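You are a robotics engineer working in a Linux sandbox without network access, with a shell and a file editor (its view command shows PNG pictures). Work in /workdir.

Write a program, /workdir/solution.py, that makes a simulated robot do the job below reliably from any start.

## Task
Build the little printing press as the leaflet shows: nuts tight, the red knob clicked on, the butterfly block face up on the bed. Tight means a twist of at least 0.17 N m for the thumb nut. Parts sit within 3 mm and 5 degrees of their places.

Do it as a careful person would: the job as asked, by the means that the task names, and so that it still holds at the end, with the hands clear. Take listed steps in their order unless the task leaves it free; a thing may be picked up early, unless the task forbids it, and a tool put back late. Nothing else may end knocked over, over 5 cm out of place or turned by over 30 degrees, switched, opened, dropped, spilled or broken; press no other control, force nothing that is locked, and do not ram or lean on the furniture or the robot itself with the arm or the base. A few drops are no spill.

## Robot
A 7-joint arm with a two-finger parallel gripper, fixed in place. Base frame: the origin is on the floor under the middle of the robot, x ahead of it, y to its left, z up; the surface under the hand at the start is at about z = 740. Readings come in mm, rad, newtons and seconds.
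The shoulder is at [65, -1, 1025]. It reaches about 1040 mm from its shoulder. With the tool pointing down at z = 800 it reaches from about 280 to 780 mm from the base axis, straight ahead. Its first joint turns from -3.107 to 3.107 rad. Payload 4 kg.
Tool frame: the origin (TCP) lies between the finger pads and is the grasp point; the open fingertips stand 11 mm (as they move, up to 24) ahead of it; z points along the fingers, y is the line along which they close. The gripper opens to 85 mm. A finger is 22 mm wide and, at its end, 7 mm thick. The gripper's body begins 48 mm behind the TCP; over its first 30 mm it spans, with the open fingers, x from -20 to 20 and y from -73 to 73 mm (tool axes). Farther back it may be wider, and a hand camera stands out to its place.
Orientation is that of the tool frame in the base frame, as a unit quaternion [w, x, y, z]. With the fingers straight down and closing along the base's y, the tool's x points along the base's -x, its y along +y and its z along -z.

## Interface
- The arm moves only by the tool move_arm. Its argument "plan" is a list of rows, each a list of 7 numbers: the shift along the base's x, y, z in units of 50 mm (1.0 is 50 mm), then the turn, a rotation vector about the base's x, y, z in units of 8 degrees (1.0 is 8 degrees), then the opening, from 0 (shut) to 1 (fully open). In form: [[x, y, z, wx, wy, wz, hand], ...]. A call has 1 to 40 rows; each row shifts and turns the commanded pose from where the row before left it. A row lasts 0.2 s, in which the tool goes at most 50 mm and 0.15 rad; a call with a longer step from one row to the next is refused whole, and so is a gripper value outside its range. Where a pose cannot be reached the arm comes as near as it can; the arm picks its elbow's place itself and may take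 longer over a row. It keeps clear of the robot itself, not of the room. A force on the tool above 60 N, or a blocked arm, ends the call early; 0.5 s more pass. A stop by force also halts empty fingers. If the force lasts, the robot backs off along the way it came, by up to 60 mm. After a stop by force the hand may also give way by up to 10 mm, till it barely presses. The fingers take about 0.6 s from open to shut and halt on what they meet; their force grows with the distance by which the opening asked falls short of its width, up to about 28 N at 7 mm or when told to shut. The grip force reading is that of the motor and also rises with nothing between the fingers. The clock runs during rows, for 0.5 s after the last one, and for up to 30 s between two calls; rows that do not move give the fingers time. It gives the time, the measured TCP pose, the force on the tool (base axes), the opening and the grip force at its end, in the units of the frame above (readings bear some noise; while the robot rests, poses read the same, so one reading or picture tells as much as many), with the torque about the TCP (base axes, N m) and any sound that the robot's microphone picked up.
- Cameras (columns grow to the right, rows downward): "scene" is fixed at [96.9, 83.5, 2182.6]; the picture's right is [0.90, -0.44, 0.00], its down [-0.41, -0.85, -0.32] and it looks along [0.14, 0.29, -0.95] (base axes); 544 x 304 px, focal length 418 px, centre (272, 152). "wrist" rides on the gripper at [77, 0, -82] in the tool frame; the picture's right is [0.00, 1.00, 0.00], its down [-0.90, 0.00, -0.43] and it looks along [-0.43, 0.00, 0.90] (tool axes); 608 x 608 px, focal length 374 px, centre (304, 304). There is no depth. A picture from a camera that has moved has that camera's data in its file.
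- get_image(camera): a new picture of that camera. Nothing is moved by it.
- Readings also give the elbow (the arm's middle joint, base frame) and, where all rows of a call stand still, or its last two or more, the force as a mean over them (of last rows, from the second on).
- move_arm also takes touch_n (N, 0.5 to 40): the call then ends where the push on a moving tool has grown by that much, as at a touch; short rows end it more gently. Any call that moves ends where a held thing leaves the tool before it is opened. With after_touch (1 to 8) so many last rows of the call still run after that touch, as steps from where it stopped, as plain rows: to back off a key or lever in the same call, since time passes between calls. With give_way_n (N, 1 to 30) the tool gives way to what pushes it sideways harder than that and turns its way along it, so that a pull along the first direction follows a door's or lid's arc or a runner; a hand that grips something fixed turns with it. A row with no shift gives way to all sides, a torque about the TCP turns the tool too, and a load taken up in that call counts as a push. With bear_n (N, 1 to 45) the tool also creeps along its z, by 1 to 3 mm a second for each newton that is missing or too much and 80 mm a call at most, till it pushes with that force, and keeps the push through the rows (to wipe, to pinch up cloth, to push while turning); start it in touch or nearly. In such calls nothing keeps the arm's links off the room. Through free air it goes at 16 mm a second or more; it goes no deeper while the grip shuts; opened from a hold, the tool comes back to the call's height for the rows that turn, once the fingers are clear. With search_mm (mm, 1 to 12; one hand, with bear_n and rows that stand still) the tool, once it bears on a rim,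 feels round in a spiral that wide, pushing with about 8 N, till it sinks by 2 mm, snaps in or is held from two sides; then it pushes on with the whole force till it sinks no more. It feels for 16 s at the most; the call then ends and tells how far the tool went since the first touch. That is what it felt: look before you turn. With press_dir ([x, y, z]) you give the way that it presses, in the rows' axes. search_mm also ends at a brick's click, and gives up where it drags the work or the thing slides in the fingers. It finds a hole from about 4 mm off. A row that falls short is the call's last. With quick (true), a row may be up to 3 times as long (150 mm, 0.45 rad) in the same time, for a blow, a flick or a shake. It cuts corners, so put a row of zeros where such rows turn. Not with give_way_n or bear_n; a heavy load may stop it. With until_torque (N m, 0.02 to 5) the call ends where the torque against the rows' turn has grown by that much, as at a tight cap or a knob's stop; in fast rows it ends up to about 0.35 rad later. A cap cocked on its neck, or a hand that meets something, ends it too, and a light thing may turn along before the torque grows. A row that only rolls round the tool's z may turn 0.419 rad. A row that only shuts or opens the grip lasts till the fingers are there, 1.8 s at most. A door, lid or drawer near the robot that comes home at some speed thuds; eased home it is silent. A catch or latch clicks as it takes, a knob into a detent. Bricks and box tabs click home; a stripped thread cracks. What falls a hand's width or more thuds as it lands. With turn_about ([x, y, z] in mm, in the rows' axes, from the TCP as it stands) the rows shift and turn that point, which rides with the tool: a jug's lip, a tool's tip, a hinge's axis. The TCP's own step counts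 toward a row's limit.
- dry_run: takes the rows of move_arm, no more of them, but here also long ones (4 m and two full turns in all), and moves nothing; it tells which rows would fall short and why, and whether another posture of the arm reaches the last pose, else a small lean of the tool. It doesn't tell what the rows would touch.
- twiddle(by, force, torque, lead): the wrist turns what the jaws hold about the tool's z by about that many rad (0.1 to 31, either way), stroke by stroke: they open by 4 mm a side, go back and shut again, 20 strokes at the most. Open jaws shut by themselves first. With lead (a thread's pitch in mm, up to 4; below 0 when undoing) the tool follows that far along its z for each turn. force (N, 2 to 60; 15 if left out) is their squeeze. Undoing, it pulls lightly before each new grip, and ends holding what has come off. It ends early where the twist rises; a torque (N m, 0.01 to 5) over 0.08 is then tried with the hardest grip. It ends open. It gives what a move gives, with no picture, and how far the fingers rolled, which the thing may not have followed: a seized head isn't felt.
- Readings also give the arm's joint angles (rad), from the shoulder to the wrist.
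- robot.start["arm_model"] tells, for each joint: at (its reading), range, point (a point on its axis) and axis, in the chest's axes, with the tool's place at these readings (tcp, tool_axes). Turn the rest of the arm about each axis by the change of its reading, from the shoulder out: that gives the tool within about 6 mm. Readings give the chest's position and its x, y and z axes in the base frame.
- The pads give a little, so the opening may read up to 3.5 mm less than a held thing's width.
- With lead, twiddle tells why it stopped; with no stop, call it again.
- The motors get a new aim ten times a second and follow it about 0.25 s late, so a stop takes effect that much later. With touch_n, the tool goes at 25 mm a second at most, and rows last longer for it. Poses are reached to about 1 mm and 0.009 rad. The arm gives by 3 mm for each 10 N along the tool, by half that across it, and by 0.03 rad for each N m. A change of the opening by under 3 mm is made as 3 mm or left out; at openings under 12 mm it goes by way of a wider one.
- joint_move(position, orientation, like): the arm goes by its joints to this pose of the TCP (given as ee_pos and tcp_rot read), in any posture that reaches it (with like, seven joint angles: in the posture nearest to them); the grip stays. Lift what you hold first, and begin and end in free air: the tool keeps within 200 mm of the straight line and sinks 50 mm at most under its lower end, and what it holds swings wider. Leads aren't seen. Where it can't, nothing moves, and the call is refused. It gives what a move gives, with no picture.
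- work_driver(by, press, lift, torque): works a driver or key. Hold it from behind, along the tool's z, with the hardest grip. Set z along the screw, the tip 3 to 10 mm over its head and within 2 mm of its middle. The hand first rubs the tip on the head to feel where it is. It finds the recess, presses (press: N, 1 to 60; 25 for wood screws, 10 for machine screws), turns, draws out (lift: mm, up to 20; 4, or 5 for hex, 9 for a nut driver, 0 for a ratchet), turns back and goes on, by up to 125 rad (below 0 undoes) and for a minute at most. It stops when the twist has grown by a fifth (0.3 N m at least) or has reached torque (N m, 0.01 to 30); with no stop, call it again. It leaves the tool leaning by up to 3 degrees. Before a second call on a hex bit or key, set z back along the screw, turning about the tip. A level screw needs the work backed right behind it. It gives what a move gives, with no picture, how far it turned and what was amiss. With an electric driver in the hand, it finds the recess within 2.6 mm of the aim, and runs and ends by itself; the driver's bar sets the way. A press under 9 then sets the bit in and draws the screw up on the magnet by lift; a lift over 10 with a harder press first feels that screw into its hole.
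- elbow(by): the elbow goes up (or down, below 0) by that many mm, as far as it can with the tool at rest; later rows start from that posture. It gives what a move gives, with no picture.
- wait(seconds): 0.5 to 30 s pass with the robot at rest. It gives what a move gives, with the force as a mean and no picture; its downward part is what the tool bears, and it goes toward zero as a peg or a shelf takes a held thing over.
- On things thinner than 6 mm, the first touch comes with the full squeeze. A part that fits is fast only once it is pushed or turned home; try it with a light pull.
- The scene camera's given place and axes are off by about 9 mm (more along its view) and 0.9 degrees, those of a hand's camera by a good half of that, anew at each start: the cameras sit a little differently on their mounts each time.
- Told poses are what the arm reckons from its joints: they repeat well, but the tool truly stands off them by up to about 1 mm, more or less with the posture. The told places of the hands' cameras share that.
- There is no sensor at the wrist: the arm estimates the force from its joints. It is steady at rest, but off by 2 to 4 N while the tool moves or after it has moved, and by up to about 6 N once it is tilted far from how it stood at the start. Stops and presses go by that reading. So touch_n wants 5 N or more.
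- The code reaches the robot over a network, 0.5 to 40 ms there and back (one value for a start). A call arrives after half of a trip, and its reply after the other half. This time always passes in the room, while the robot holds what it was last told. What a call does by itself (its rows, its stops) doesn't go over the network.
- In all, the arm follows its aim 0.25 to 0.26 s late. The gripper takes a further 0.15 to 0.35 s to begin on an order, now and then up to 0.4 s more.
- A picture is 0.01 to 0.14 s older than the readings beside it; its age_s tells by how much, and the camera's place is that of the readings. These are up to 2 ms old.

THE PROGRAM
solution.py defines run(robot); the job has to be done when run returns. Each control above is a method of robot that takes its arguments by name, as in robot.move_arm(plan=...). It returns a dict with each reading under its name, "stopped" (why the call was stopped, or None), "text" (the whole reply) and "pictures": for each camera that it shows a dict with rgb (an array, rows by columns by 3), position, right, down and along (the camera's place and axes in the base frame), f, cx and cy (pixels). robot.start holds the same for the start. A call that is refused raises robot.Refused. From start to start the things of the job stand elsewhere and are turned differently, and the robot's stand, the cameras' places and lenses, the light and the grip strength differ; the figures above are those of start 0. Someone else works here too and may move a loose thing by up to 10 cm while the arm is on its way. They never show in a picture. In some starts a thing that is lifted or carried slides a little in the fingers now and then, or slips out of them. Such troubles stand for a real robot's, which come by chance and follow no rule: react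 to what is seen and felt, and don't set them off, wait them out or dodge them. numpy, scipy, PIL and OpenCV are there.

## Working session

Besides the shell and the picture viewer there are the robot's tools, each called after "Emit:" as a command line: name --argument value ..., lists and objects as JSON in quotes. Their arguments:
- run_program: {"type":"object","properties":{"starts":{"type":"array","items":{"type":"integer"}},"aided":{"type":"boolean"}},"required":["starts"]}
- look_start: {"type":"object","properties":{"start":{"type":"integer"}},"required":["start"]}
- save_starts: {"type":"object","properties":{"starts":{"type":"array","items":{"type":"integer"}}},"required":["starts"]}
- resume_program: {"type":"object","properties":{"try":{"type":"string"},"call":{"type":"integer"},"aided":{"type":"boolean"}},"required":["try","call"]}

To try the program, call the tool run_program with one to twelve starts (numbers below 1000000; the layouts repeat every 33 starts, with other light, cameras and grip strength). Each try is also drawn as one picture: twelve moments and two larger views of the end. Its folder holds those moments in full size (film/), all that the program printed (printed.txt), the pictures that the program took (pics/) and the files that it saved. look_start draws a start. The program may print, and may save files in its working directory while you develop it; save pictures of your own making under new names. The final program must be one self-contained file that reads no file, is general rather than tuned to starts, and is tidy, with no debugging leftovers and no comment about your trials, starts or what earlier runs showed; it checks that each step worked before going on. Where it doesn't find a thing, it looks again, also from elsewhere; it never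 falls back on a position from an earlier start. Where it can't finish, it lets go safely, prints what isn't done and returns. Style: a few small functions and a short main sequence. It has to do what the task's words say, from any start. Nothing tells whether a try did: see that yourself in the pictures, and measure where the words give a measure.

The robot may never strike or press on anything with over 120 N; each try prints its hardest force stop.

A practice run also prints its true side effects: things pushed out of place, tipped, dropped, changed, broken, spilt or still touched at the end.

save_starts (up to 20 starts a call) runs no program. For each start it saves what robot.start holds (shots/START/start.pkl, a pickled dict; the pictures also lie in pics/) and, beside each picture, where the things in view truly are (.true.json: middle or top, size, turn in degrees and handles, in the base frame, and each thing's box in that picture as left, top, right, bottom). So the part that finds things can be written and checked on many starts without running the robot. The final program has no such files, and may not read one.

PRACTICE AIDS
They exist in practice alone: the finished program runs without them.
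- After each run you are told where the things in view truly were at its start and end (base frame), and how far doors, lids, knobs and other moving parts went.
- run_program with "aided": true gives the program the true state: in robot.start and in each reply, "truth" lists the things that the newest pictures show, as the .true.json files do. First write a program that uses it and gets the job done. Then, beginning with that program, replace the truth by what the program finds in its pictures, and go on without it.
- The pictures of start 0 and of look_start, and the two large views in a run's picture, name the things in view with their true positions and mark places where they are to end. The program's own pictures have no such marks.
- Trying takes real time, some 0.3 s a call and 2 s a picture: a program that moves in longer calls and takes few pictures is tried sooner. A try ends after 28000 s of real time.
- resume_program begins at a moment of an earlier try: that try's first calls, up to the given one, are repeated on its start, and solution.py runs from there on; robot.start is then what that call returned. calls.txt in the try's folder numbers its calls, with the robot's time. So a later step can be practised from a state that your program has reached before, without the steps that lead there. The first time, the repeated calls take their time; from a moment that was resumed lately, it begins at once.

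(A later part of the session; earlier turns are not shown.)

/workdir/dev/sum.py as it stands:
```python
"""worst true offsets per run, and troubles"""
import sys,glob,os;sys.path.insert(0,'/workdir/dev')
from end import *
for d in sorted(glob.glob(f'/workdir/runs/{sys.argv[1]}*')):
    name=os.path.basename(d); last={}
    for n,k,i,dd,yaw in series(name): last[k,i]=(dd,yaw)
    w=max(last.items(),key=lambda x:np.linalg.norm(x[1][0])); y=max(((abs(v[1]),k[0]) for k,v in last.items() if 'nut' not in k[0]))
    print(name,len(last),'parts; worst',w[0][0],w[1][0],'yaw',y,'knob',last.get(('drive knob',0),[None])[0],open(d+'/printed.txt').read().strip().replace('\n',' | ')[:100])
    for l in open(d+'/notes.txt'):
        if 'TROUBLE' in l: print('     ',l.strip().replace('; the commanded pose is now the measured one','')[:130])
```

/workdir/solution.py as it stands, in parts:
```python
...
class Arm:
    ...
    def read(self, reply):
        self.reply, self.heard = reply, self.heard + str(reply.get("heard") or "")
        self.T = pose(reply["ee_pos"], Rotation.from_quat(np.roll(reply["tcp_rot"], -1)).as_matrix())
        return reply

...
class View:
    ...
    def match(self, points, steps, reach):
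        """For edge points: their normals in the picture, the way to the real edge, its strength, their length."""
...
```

Emit:
run_program --starts '[307,309,311,313,315,317,319,321,323,325]' --aided true

```text
start 307: the program ran to its end; ended at 1661 s after 540 calls; force stops 0; side effects: none; picture: runs/037_start307/film.png
truly, at the start (base frame, mm): press base middle [319.0, 446.0, 813.0], turned -45.0 degrees; side frame middle [356.0, 590.0, 795.0], turned -111.0 degrees; bearing block middle [98.0, 578.0, 760.0], turned 107.0 degrees; bridge bar middle [111.0, 709.0, 754.0], turned 163.0 degrees; side frame middle [472.0, 413.0, 795.0], turned 117.0 degrees; bearing block middle [609.0, 271.0, 760.0], turned -95.0 degrees; bridge bar middle [628.0, 225.0, 754.0], turned 144.0 degrees; drive roller middle [384.0, 220.0, 774.0], turned -135.0 degrees; top roller middle [54.0, 549.0, 774.0], turned -135.0 degrees; press bed middle [160.0, 478.0, 753.0], turned -43.0 degrees; butterfly printing block middle [387.0, 329.0, 754.0], turned 39.0 degrees; thumb nut middle [43.0, 745.0, 751.0], turned 47.0 degrees; thumb nut middle [197.0, 727.0, 755.0], turned 78.0 degrees; thumb nut middle [384.0, 128.0, 755.0], turned 9.0 degrees; thumb nut middle [544.0, 260.0, 755.0], turned 170.0 degrees; drive knob middle [481.0, 123.0, 781.0], turned -135.0 degrees
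truly, at the end (base frame, mm): press base middle [319.0, 446.0, 813.0], turned -45.0 degrees; side frame middle [287.0, 478.0, 811.0], turned -45.0 degrees; bearing block middle [287.0, 478.0, 846.0], turned 135.0 degrees; bridge bar middle [287.0, 477.0, 863.0], turned 135.0 degrees; side frame middle [350.0, 415.0, 811.0], turned 135.0 degrees; bearing block middle [350.0, 415.0, 846.0], turned -45.0 degrees; bridge bar middle [350.0, 414.0, 863.0], turned 135.0 degrees; drive roller middle [323.0, 442.0, 790.0], turned -135.0 degrees; top roller middle [319.0, 446.0, 828.0], turned -135.0 degrees; press bed middle [319.0, 446.0, 809.0], turned -45.0 degrees; butterfly printing block middle [279.0, 407.0, 818.0], turned -44.0 degrees; thumb nut middle [305.0, 495.0, 874.0], turned -13.0 degrees; thumb nut middle [270.0, 460.0, 874.0], turned 28.0 degrees; thumb nut middle [333.0, 397.0, 874.0], turned 15.0 degrees; thumb nut middle [368.0, 432.0, 874.0], turned -180.0 degrees; drive knob middle [364.0, 400.0, 790.0], turned -135.0 degrees
1 troubles

start 309: the program ran to its end; ended at 1793 s after 569 calls; force stops 0; side effects: none; picture: runs/037_start309/film.png
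truly, at the start (base frame, mm): press base middle [363.0, 326.0, 813.0], turned 139.0 degrees; side frame middle [435.0, 521.0, 795.0], turned -153.0 degrees; bridge bar middle [283.0, 659.0, 754.0], turned -100.0 degrees; side frame middle [551.0, 334.0, 795.0], turned -146.0 degrees; bearing block middle [636.0, 274.0, 760.0], turned -57.0 degrees; bridge bar middle [545.0, 149.0, 754.0], turned 136.0 degrees; drive roller middle [456.0, 138.0, 774.0], turned -137.0 degrees; top roller middle [135.0, 476.0, 774.0], turned -137.0 degrees; press bed middle [239.0, 402.0, 753.0], turned -44.0 degrees; butterfly printing block middle [506.0, 218.0, 754.0], turned 87.0 degrees; thumb nut middle [134.0, 652.0, 755.0], turned 85.0 degrees; thumb nut middle [218.0, 274.0, 755.0], turned 33.0 degrees; thumb nut middle [486.0, 21.0, 755.0], turned -140.0 degrees; thumb nut middle [685.0, 222.0, 755.0], turned -92.0 degrees; drive knob middle [551.0, 40.0, 781.0], turned -137.0 degrees; press board middle [375.0, 346.0, 753.0], turned -46.0 degrees
truly, at the end (base frame, mm): press base middle [363.0, 326.0, 813.0], turned 139.0 degrees; side frame middle [330.0, 356.0, 811.0], turned -42.0 degrees; bearing block middle [331.0, 356.0, 846.0], turned -42.0 degrees; bridge bar middle [329.0, 356.0, 863.0], turned -41.0 degrees; side frame middle [398.0, 297.0, 811.0], turned 139.0 degrees; bearing block middle [398.0, 297.0, 846.0], turned -42.0 degrees; bridge bar middle [397.0, 297.0, 863.0], turned 138.0 degrees; drive roller middle [360.0, 331.0, 790.0], turned 48.0 degrees; top roller middle [363.0, 327.0, 828.0], turned 48.0 degrees; press bed middle [364.0, 326.0, 809.0], turned -42.0 degrees; butterfly printing block middle [400.0, 368.0, 818.0], turned 138.0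 degrees; thumb nut middle [347.0, 375.0, 874.0], turned 43.0 degrees; thumb nut middle [413.0, 316.0, 874.0], turned -6.0 degrees; thumb nut middle [314.0, 337.0, 874.0], turned -122.0 degrees; thumb nut middle [380.0, 278.0, 874.0], turned -91.0 degrees; drive knob middle [316.0, 370.0, 790.0], turned 48.0 degrees
1 troubles

start 311: the program ran to its end; ended at 1740 s after 579 calls; force stops 0; side effects: none; picture: runs/037_start311/film.png
truly, at the start (base frame, mm): press base middle [429.0, 489.0, 813.0], turned -43.0 degrees; side frame middle [339.0, 647.0, 795.0], turned -64.0 degrees; bearing block middle [161.0, 520.0, 760.0], turned 138.0 degrees; bridge bar middle [286.0, 791.0, 754.0], turned -34.0 degrees; side frame middle [615.0, 431.0, 795.0], turned -39.0 degrees; bearing block middle [590.0, 464.0, 760.0], turned -38.0 degrees; bridge bar middle [714.0, 252.0, 754.0], turned -38.0 degrees; drive roller middle [500.0, 264.0, 774.0], turned -132.0 degrees; top roller middle [162.0, 584.0, 774.0], turned -134.0 degrees; press bed middle [269.0, 516.0, 753.0], turned -41.0 degrees; butterfly printing block middle [529.0, 397.0, 754.0], turned 6.0 degrees; thumb nut middle [97.0, 647.0, 755.0], turned 36.0 degrees; thumb nut middle [196.0, 758.0, 755.0], turned -144.0 degrees; thumb nut middle [638.0, 263.0, 755.0], turned 132.0 degrees; thumb nut middle [555.0, 104.0, 755.0], turned 83.0 degrees; drive knob middle [600.0, 171.0, 781.0], turned -134.0 degrees
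truly, at the end (base frame, mm): press base middle [429.0, 489.0, 813.0], turned -43.0 degrees; side frame middle [397.0, 520.0, 811.0], turned 136.0 degrees; bearing block middle [462.0, 459.0, 846.0], turned 136.0 degrees; bridge bar middle [397.0, 520.0, 863.0], turned -43.0 degrees; side frame middle [462.0, 459.0, 811.0], turned 136.0 degrees; bearing block middle [398.0, 520.0, 846.0], turned -44.0 degrees; bridge bar middle [461.0, 459.0, 863.0], turned -43.0 degrees; top roller middle [430.0, 489.0, 828.0], turned -133.0 degrees; press bed middle [430.0, 489.0, 809.0], turned -43.0 degrees; butterfly printing block middle [391.0, 449.0, 818.0], turned -43.0 degrees; thumb nut middle [414.0, 538.0, 874.0], turned -16.0 degrees; thumb nut middle [380.0, 501.0, 874.0], turned 26.0 degrees; thumb nut middle [479.0, 477.0, 874.0], turned 144.0 degrees; thumb nut middle [444.0, 440.0, 874.0], turned 94.0 degrees; drive knob middle [478.0, 444.0, 790.0], turned -134.0 degrees; press board middle [409.0, 467.0, 753.0], turned -43.0 degrees
0 troubles

start 313: the program ran to its end; ended at 1649 s after 508 calls; force stops 0; side effects: none; picture: runs/037_start313/film.png
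truly, at the start (base frame, mm): press base middle [524.0, -78.0, 813.0], turned -89.0 degrees; side frame middle [521.0, 112.0, 795.0], turned 169.0 degrees; bearing block middle [437.0, 186.0, 760.0], turned 52.0 degrees; bridge bar middle [637.0, 316.0, 745.0], turned 29.0 degrees; side frame middle [295.0, -213.0, 795.0], turned 159.0 degrees; bearing block middle [456.0, -211.0, 760.0], turned 54.0 degrees; bridge bar middle [544.0, -406.0, 754.0], turned -156.0 degrees; drive roller middle [361.0, -265.0, 774.0], turned -179.0 degrees; top roller middle [355.0, 200.0, 774.0], turned 180.0 degrees; press bed middle [381.0, 76.0, 753.0], turned -87.0 degrees; butterfly printing block middle [430.0, -270.0, 754.0], turned 179.0 degrees; thumb nut middle [308.0, 155.0, 755.0], turned -39.0 degrees; thumb nut middle [580.0, -212.0, 755.0], turned 17.0 degrees; thumb nut middle [307.0, -439.0, 755.0], turned 34.0 degrees; drive knob middle [364.0, -402.0, 781.0], turned -179.0 degrees; press board middle [443.0, -58.0, 753.0], turned -89.0 degrees
truly, at the end (base frame, mm): press base middle [524.0, -78.0, 813.0], turned -89.0 degrees; side frame middle [524.0, -34.0, 811.0], turned 92.0 degrees; bearing block middle [526.0, -122.0, 846.0], turned 92.0 degrees; bridge bar middle [524.0, -33.0, 863.0], turned -89.0 degrees; side frame middle [526.0, -123.0, 811.0], turned 92.0 degrees; bearing block middle [524.0, -34.0, 846.0], turned 92.0 degrees; bridge bar middle [526.0, -122.0, 863.0], turned -89.0 degrees; top roller middle [525.0, -79.0, 828.0], turned 1.0 degrees; press bed middle [526.0, -78.0, 809.0], turned -89.0 degrees; butterfly printing block middle [469.0, -79.0, 818.0], turned -89.0 degrees; thumb nut middle [548.0, -33.0, 874.0], turned -123.0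 degrees; thumb nut middle [550.0, -122.0, 874.0], turned -111.0 degrees; thumb nut middle [498.0, -34.0, 874.0], turned 33.0 degrees; thumb nut middle [500.0, -123.0, 874.0], turned 107.0 degrees; drive knob middle [527.0, -144.0, 790.0], turned -179.0 degrees; press board middle [443.0, -58.0, 753.0], turned -89.0 degrees
0 troubles

start 315: the program ran to its end; ended at 1848 s after 644 calls; force stops 0; side effects: none; picture: runs/037_start315/film.png
truly, at the start (base frame, mm): press base middle [390.0, 446.0, 813.0], turned -45.0 degrees; side frame middle [536.0, 557.0, 760.0], turned 57.0 degrees; bearing block middle [226.0, 638.0, 760.0], turned 94.0 degrees; bridge bar middle [135.0, 764.0, 751.0], turned -175.0 degrees; side frame middle [517.0, 373.0, 795.0], turned -156.0 degrees; bearing block middle [579.0, 258.0, 760.0], turned -84.0 degrees; bridge bar middle [648.0, 256.0, 754.0], turned -20.0 degrees; drive roller middle [454.0, 220.0, 774.0], turned -135.0 degrees; top roller middle [125.0, 549.0, 774.0], turned -135.0 degrees; press bed middle [231.0, 478.0, 753.0], turned -43.0 degrees; butterfly printing block middle [443.0, 304.0, 754.0], turned 133.0 degrees; thumb nut middle [42.0, 564.0, 755.0], turned -82.0 degrees; thumb nut middle [209.0, 780.0, 755.0], turned 106.0 degrees; thumb nut middle [334.0, 203.0, 751.0], turned -40.0 degrees; thumb nut middle [424.0, 138.0, 755.0], turned 165.0 degrees; drive knob middle [552.0, 123.0, 781.0], turned -135.0 degrees
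truly, at the end (base frame, mm): press base middle [390.0, 446.0, 813.0], turned -45.0 degrees; side frame middle [422.0, 415.0, 811.0], turned 135.0 degrees; bearing block middle [359.0, 478.0, 846.0], turned 135.0 degrees; bridge bar middle [359.0, 478.0, 863.0], turned 135.0 degrees; side frame middle [359.0, 478.0, 811.0], turned -45.0 degrees; bearing block middle [422.0, 415.0, 846.0], turned -45.0 degrees; bridge bar middle [420.0, 415.0, 863.0], turned -45.0 degrees; drive roller middle [395.0, 442.0, 790.0], turned -135.0 degrees; top roller middle [391.0, 447.0, 828.0], turned -135.0 degrees; press bed middle [391.0, 447.0, 809.0], turned -45.0 degrees; butterfly printing block middle [351.0, 407.0, 818.0], turned -45.0 degrees; thumb nut middle [404.0, 397.0, 874.0], turned -160.0 degrees; thumb nut middle [376.0, 495.0, 874.0], turned -80.0 degrees; thumb nut middle [341.0, 460.0, 874.0], turned 179.0 degrees; thumb nut middle [439.0, 432.0, 874.0], turned 180.0 degrees; drive knob middle [437.0, 401.0, 790.0], turned -135.0 degrees
0 troubles

start 317: the program ran to its end; ended at 2003 s after 664 calls; force stops 0; side effects: none; picture: runs/037_start317/film.png
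truly, at the start (base frame, mm): press base middle [314.0, 461.0, 813.0], turned -44.0 degrees; side frame middle [245.0, 598.0, 795.0], turned -13.0 degrees; bearing block middle [0.0, 533.0, 760.0], turned 139.0 degrees; bridge bar middle [224.0, 715.0, 754.0], turned -154.0 degrees; side frame middle [468.0, 410.0, 795.0], turned -16.0 degrees; bearing block middle [276.0, 187.0, 750.0], turned -122.0 degrees; bridge bar middle [360.0, 169.0, 754.0], turned 0.0 degrees; drive roller middle [381.0, 235.0, 774.0], turned -135.0 degrees; top roller middle [48.0, 561.0, 774.0], turned -135.0 degrees; press bed middle [154.0, 491.0, 753.0], turned -42.0 degrees; butterfly printing block middle [446.0, 280.0, 754.0], turned 18.0 degrees; thumb nut middle [-16.0, 617.0, 755.0], turned -17.0 degrees; thumb nut middle [80.0, 738.0, 755.0], turned 5.0 degrees; thumb nut middle [506.0, 330.0, 755.0], turned 110.0 degrees; thumb nut middle [501.0, 244.0, 755.0], turned 70.0 degrees; drive knob middle [479.0, 140.0, 781.0], turned -135.0 degrees
truly, at the end (base frame, mm): press base middle [314.0, 461.0, 813.0], turned -44.0 degrees; side frame middle [282.0, 492.0, 811.0], turned 136.0 degrees; bearing block middle [283.0, 492.0, 846.0], turned 136.0 degrees; bridge bar middle [282.0, 492.0, 863.0], turned -45.0 degrees; side frame middle [346.0, 430.0, 811.0], turned 135.0 degrees; bearing block middle [346.0, 430.0, 846.0], turned -45.0 degrees; bridge bar middle [346.0, 430.0, 863.0], turned -44.0 degrees; drive roller middle [319.0, 456.0, 790.0], turned -135.0 degrees; top roller middle [315.0, 461.0, 828.0], turned -134.0 degrees; press bed middle [314.0, 461.0, 809.0], turned -45.0 degrees; butterfly printing block middle [276.0, 422.0, 818.0], turned -44.0 degrees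; thumb nut middle [328.0, 412.0, 874.0], turned -65.0 degrees; thumb nut middle [299.0, 510.0, 874.0], turned 171.0 degrees; thumb nut middle [264.0, 474.0, 874.0], turned 123.0 degrees; thumb nut middle [363.0, 447.0, 874.0], turned 83.0 degrees; drive knob middle [361.0, 414.0, 790.0], turned -135.0 degrees
1 troubles

start 319: the program ran to its end; ended at 1852 s after 634 calls; force stops 0; side effects: none; picture: runs/037_start319/film.png
truly, at the start (base frame, mm): press base middle [496.0, 411.0, 813.0], turned -45.0 degrees; side frame middle [399.0, 624.0, 795.0], turned -162.0 degrees; bearing block middle [169.0, 467.0, 760.0], turned -100.0 degrees; bridge bar middle [280.0, 563.0, 754.0], turned -164.0 degrees; side frame middle [627.0, 334.0, 795.0], turned -157.0 degrees; bearing block middle [795.0, 180.0, 760.0], turned 119.0 degrees; bridge bar middle [567.0, 35.0, 747.0], turned -140.0 degrees; drive roller middle [561.0, 184.0, 774.0], turned -135.0 degrees; top roller middle [231.0, 514.0, 774.0], turned -135.0 degrees; press bed middle [301.0, 426.0, 753.0], turned 133.0 degrees; butterfly printing block middle [732.0, 204.0, 754.0], turned 136.0 degrees; thumb nut middle [206.0, 608.0, 755.0], turned -162.0 degrees; thumb nut middle [305.0, 752.0, 755.0], turned -36.0 degrees; thumb nut middle [615.0, 195.0, 755.0], turned 34.0 degrees; thumb nut middle [684.0, 148.0, 755.0], turned 75.0 degrees; drive knob middle [658.0, 88.0, 781.0], turned -135.0 degrees
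truly, at the end (base frame, mm): press base middle [496.0, 411.0, 813.0], turned -45.0 degrees; side frame middle [465.0, 443.0, 811.0], turned -45.0 degrees; bearing block middle [465.0, 442.0, 846.0], turned -45.0 degrees; bridge bar middle [464.0, 442.0, 863.0], turned 135.0 degrees; side frame middle [527.0, 380.0, 811.0], turned 135.0 degrees; bearing block middle [527.0, 380.0, 846.0], turned 135.0 degrees; bridge bar middle [528.0, 380.0, 863.0], turned -45.0 degrees; drive roller middle [500.0, 407.0, 790.0], turned -135.0 degrees; top roller middle [495.0, 411.0, 828.0], turned 45.0 degrees; press bed middle [496.0, 412.0, 809.0], turned 135.0 degrees; butterfly printing block middle [457.0, 373.0, 818.0], turned -45.0 degrees; thumb nut middle [482.0, 460.0, 874.0], turned 152.0 degrees; thumb nut middle [509.0, 362.0, 874.0], turned -95.0 degrees; thumb nut middle [447.0, 425.0, 874.0], turned 48.0 degrees; thumb nut middle [545.0, 397.0, 874.0], turned 90.0 degrees; drive knob middle [542.0, 365.0, 790.0], turned -135.0 degrees
1 troubles

start 321: the program ran to its end; ended at 1914 s after 665 calls; force stops 0; side effects: none; picture: runs/037_start321/film.png
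truly, at the start (base frame, mm): press base middle [480.0, 459.0, 813.0], turned -41.0 degrees; side frame middle [437.0, 624.0, 795.0], turned 119.0 degrees; bearing block middle [86.0, 531.0, 751.0], turned -151.0 degrees; bridge bar middle [242.0, 735.0, 754.0], turned 86.0 degrees; side frame middle [651.0, 418.0, 795.0], turned -91.0 degrees; bearing block middle [735.0, 177.0, 760.0], turned -65.0 degrees; bridge bar middle [573.0, 303.0, 754.0], turned 90.0 degrees; drive roller middle [525.0, 220.0, 774.0], turned -136.0 degrees; top roller middle [196.0, 549.0, 774.0], turned -136.0 degrees; press bed middle [349.0, 363.0, 753.0], turned 56.0 degrees; butterfly printing block middle [519.0, 117.0, 754.0], turned 123.0 degrees; thumb nut middle [170.0, 675.0, 755.0], turned 68.0 degrees; thumb nut middle [186.0, 477.0, 755.0], turned 104.0 degrees; thumb nut middle [653.0, 273.0, 755.0], turned 66.0 degrees; thumb nut middle [608.0, 199.0, 755.0], turned 78.0 degrees; drive knob middle [622.0, 123.0, 781.0], turned -135.0 degrees
truly, at the end (base frame, mm): press base middle [480.0, 459.0, 813.0], turned -41.0 degrees; side frame middle [446.0, 488.0, 811.0], turned -41.0 degrees; bearing block middle [446.0, 488.0, 846.0], turned 139.0 degrees; bridge bar middle [514.0, 430.0, 863.0], turned 139.0 degrees; side frame middle [514.0, 429.0, 811.0], turned -41.0 degrees; bearing block middle [515.0, 429.0, 846.0], turned -41.0 degrees; bridge bar middle [447.0, 488.0, 863.0], turned 139.0 degrees; top roller middle [480.0, 459.0, 828.0], turned 49.0 degrees; press bed middle [481.0, 460.0, 809.0], turned 139.0 degrees; butterfly printing block middle [445.0, 417.0, 818.0], turned -41.0 degrees; thumb nut middle [463.0, 507.0, 874.0], turned 21.0 degrees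; thumb nut middle [430.0, 469.0, 874.0], turned 61.0 degrees; thumb nut middle [530.0, 449.0, 874.0], turned 83.0 degrees; thumb nut middle [497.0, 411.0, 874.0], turned 107.0 degrees; drive knob middle [530.0, 415.0, 790.0], turned -131.0 degrees; press board middle [439.0, 425.0, 753.0], turned -45.0 degrees
2 troubles

start 323: the program ran to its end; ended at 1606 s after 518 calls; force stops 0; side effects: none; picture: runs/037_start323/film.png
truly, at the start (base frame, mm): press base middle [339.0, 410.0, 813.0], turned -44.0 degrees; side frame middle [290.0, 601.0, 795.0], turned -79.0 degrees; bearing block middle [427.0, 539.0, 751.0], turned 137.0 degrees; bridge bar middle [215.0, 643.0, 754.0], turned -56.0 degrees; side frame middle [539.0, 305.0, 795.0], turned -36.0 degrees; bearing block middle [340.0, 144.0, 760.0], turned 58.0 degrees; bridge bar middle [542.0, 162.0, 754.0], turned 132.0 degrees; drive roller middle [409.0, 185.0, 774.0], turned -134.0 degrees; top roller middle [72.0, 506.0, 774.0], turned -134.0 degrees; press bed middle [179.0, 438.0, 753.0], turned -42.0 degrees; butterfly printing block middle [421.0, 279.0, 754.0], turned -32.0 degrees; thumb nut middle [84.0, 634.0, 755.0], turned -143.0 degrees; thumb nut middle [159.0, 766.0, 755.0], turned -84.0 degrees; thumb nut middle [399.0, 108.0, 755.0], turned -36.0 degrees; thumb nut middle [641.0, 206.0, 755.0], turned -146.0 degrees; drive knob middle [509.0, 91.0, 781.0], turned -134.0 degrees
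truly, at the end (base frame, mm): press base middle [339.0, 410.0, 813.0], turned -44.0 degrees; side frame middle [307.0, 441.0, 811.0], turned -44.0 degrees; bearing block middle [307.0, 442.0, 846.0], turned 136.0 degrees; bridge bar middle [307.0, 441.0, 863.0], turned -44.0 degrees; side frame middle [372.0, 380.0, 811.0], turned 136.0 degrees; bearing block middle [372.0, 380.0, 846.0], turned 136.0 degrees; bridge bar middle [371.0, 379.0, 863.0], turned 136.0 degrees; drive roller middle [345.0, 406.0, 790.0], turned -134.0 degrees; top roller middle [340.0, 410.0, 828.0], turned -134.0 degrees; press bed middle [339.0, 410.0, 809.0], turned -44.0 degrees; butterfly printing block middle [301.0, 371.0, 818.0], turned -43.0 degrees; thumb nut middle [289.0, 423.0, 874.0], turned 167.0 degrees; thumb nut middle [324.0, 459.0, 874.0], turned 59.0 degrees; thumb nut middle [388.0, 397.0, 874.0], turned -23.0 degrees; thumb nut middle [354.0, 361.0, 874.0], turned -138.0 degrees; drive knob middle [387.0, 365.0, 790.0], turned -134.0 degrees
0 troubles

start 325: the program ran to its end; ended at 1841 s after 582 calls; force stops 0; side effects: none; picture: runs/037_start325/film.png
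truly, at the start (base frame, mm): press base middle [284.0, 482.0, 813.0], turned -45.0 degrees; side frame middle [254.0, 661.0, 795.0], turned 10.0 degrees; bearing block middle [190.0, 738.0, 760.0], turned 108.0 degrees; bridge bar middle [152.0, 822.0, 750.0], turned -158.0 degrees; side frame middle [551.0, 213.0, 795.0], turned -27.0 degrees; bearing block middle [437.0, 434.0, 760.0], turned -129.0 degrees; bridge bar middle [619.0, 300.0, 754.0], turned 109.0 degrees; drive roller middle [348.0, 255.0, 774.0], turned -135.0 degrees; top roller middle [19.0, 584.0, 774.0], turned -136.0 degrees; press bed middle [124.0, 513.0, 753.0], turned -43.0 degrees; butterfly printing block middle [389.0, 390.0, 754.0], turned -180.0 degrees; thumb nut middle [18.0, 655.0, 755.0], turned 34.0 degrees; thumb nut middle [106.0, 687.0, 755.0], turned 57.0 degrees; thumb nut middle [514.0, 245.0, 755.0], turned 120.0 degrees; thumb nut middle [519.0, 400.0, 755.0], turned -74.0 degrees; drive knob middle [446.0, 159.0, 781.0], turned -135.0 degrees
truly, at the end (base frame, mm): press base middle [284.0, 481.0, 813.0], turned -45.0 degrees; side frame middle [252.0, 513.0, 811.0], turned 135.0 degrees; bearing block middle [315.0, 450.0, 846.0], turned 135.0 degrees; bridge bar middle [252.0, 513.0, 863.0], turned 135.0 degrees; side frame middle [315.0, 449.0, 811.0], turned 135.0 degrees; bearing block middle [252.0, 513.0, 846.0], turned -45.0 degrees; bridge bar middle [316.0, 450.0, 863.0], turned 135.0 degrees; drive roller middle [288.0, 477.0, 790.0], turned -136.0 degrees; top roller middle [283.0, 482.0, 828.0], turned -135.0 degrees; press bed middle [284.0, 482.0, 809.0], turned -45.0 degrees; butterfly printing block middle [244.0, 443.0, 818.0], turned -45.0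 degrees; thumb nut middle [270.0, 531.0, 874.0], turned -12.0 degrees; thumb nut middle [234.0, 495.0, 874.0], turned 43.0 degrees; thumb nut middle [297.0, 432.0, 874.0], turned 133.0 degrees; thumb nut middle [333.0, 468.0, 874.0], turned -59.0 degrees; drive knob middle [329.0, 435.0, 790.0], turned -136.0 degrees
0 troubles
```

```bash
cd /workdir; cp -r src src_037; OMP_NUM_THREADS=1 python dev/sum.py 037; grep -h twiddle runs/037_start307/notes.txt | head -30
```

```text
037_start307 15 parts; worst drive roller [-1.3 -0.   0. ] yaw (1.0, 'butterfly printing block') knob [-1.1 -0.7  0. ] 1 troubles
      262 t494 TROUBLE thumb nut the thumb nut is no longer where it was
037_start309 15 parts; worst drive knob [-1.1 -2.4  0. ] yaw (1.0, 'top roller') knob [-1.1 -2.4  0. ] 1 troubles
      386 t1098 TROUBLE thumb nut stopped in row 7: the held thing left the tool
037_start311 15 parts; worst bearing block [0.7 1.5 0. ] yaw (1.0, 'side frame') knob [1.1 0.5 0. ] 0 troubles
037_start313 15 parts; worst press bed [0. 2. 0.] yaw (1.0, 'side frame') knob [0.6 1.8 0. ] 0 troubles
037_start315 15 parts; worst bridge bar [-1.4 -0.7  0. ] yaw (0.0, 'top roller') knob [-0.3  1.4  0. ] 0 troubles
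037_start317 15 parts; worst drive knob [ 1.1 -1.2  0. ] yaw (1.0, 'side frame') knob [ 1.1 -1.2  0. ] 1 troubles
      166 t341 TROUBLE bearing block stopped in row 3: the held thing left the tool
037_start319 15 parts; worst drive roller [-1.3 -0.   0. ] yaw (0.0, 'top roller') knob [-0.3 -0.   0. ] 1 troubles
      347 t659 TROUBLE thumb nut stopped in row 4: the held thing left the tool
037_start321 15 parts; worst bearing block [1.6 0.3 0. ] yaw (0.0, 'top roller') knob [ 1.2 -0.4  0. ] 2 troubles
      472 t1402 TROUBLE thumb nut stopped in row 8: the held thing left the tool
      508 t1464 TROUBLE thumb nut stopped in row 4: the held thing left the tool
037_start323 15 parts; worst side frame [ 0.1  1.3 -0.5] yaw (1.0, 'butterfly printing block') knob [0.4 1.  0. ] 0 troubles
037_start325 15 parts; worst butterfly printing block [-1.4 -0.2  0. ] yaw (1.0, 'drive roller') knob [-1.1 -0.7  0. ] 0 troubles
311 t615 twiddle 11.0 0.18 10.996 [-0.   0.4 -2.3]  
314 t668 twiddle 11.0 0.18 10.996 [-0.   0.2 -1. ]  
317 t719 twiddle 11.0 0.18 10.996 [ 0.2  0.4 -2. ]  
320 t751 twiddle 6.5 0.18 4.555 [ 0.2 -0.  -0.6] the twist at the wrist rose to 
323 t767 twiddle 0.7 0.3 0.017 [ 0.4 -0.1  0.1] the twist at the wrist rose to 
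353 t860 twiddle 11.0 0.18 10.996 [-0.1  0.2 -1.5]  
356 t912 twiddle 11.0 0.18 10.996 [ 0.6  0.3 -1. ]  
359 t963 twiddle 11.0 0.18 10.996 [ 0.3  0.4 -2. ]  
362 t995 twiddle 6.5 0.18 4.869 [ 0.6  0.4 -0.1] the twist at the wrist rose to 
365 t1010 twiddle 0.7 0.3 0.017 [0.4 0.5 0.4] the twist at the wrist rose to 
419 t1147 twiddle 11.0 0.18 10.996 [ 0.   0.6 -1.8]  
422 t1199 twiddle 11.0 0.18 10.996 [ 0.1  0.3 -1.1]  
425 t1250 twiddle 11.0 0.18 10.996 [ 0.4  0.5 -0.3]  
428 t1282 twiddle 6.5 0.18 4.869 [ 0.3  0.3 -0.6] the twist at the wrist rose to 
431 t1297 twiddle 0.7 0.3 0.017 [0.5 0.  0.3] the twist at the wrist rose to 
461 t1391 twiddle 11.0 0.18 10.996 [ 0.9  0.2 -1.7]  
464 t1444 twiddle 11.0 0.18 10.996 [ 0.5  0.4 -1. ]  
467 t1495 twiddle 11.0 0.18 10.996 [ 0.5  0.5 -1.9]  
470 t1528 twiddle 6.5 0.18 4.974 [0.1 0.1 0.3] the twist at the wrist rose to 
473 t1543 twiddle 0.7 0.3 0.035 [ 0.4  0.3 -0.2] the twist at the wrist rose to 
```

View /workdir/runs/037_start321/film.png

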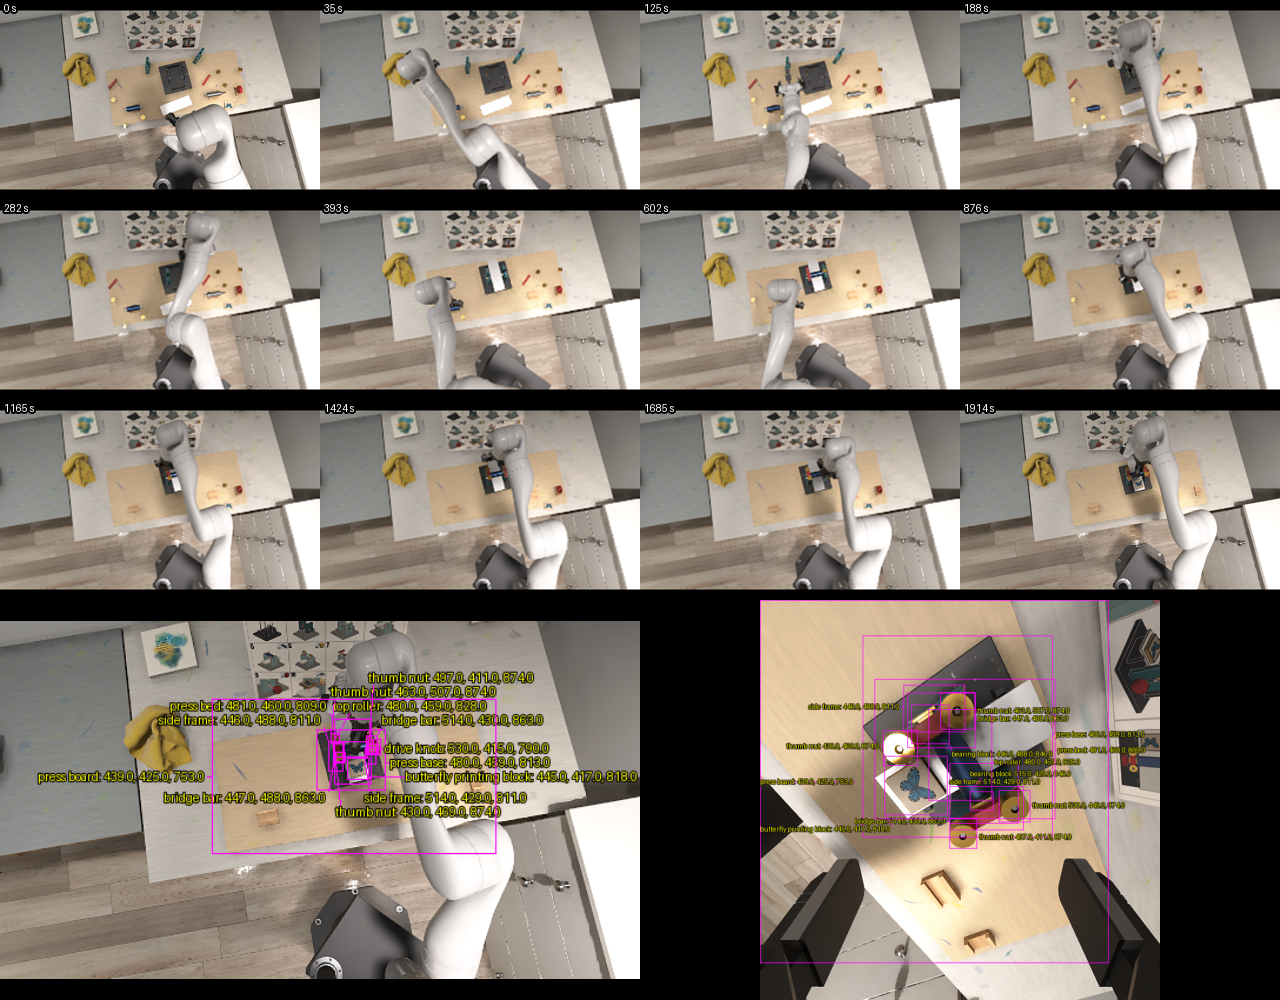

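```bash
cd /workdir && cat > final.sh <<'E'
#!/bin/bash
# final.sh -> solution.py without the development notes
cd /workdir
python - <<'PY'
import glob,re
s="\n\n".join(open(f).read().strip("\n")+"\n" for f in sorted(glob.glob("src/*.py")))
s="".join(l for l in s.splitlines(True) if not re.match(r"\s*(note|save_state)\(",l))
compile(s,"solution.py","exec")
open("solution.py","w").write(s)
PY
E
chmod +x final.sh && ./final.sh && python dev/names.py solution.py; wc solution.py; awk 'length>120{print FILENAME":"FNR": "length}' solution.py; python -m pyflakes solution.py; python -m pycodestyle --version; cat dev/names.py
```

```text
 1448  9620 70064 solution.py
solution.py:105: 122
solution.py:244: 122
solution.py:248: 122
solution.py:259: 128
solution.py:466: 121
solution.py:639: 125
solution.py:727: 125
solution.py:740: 127
solution.py:776: 126
solution.py:884: 127
solution.py:940: 122
solution.py:1045: 128
solution.py:1047: 123
solution.py:1091: 124
solution.py:1200: 122
solution.py:1220: 126
solution.py:1237: 144
solution.py:1250: 133
solution.py:1258: 121
"""undefined globals and unused top-level names"""
import sys,dis,types,builtins,re
src=open(sys.argv[1]).read(); code=compile(src,'s','exec'); ns={}; exec(code,ns)
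def walk(c):
    yield c
    for k in c.co_consts:
        if isinstance(k,types.CodeType): yield from walk(k)
for c in walk(code):
    for i in dis.get_instructions(c):
        if i.opname=='LOAD_GLOBAL' and i.argval not in ns and not hasattr(builtins,i.argval): print('undefined',i.argval,c.co_name)
for n in set(re.findall(r'^\s*(?:def|class) (\w+)',src,re.M))|{k for k in ns if not k.startswith('_')}:
    if len(re.findall(r'\b'+n+r'\b',src))<2 and n not in('run','__init__'): print('unused',n)
python3.13: No module named pyflakes
python3.13: No module named pycodestyle
```

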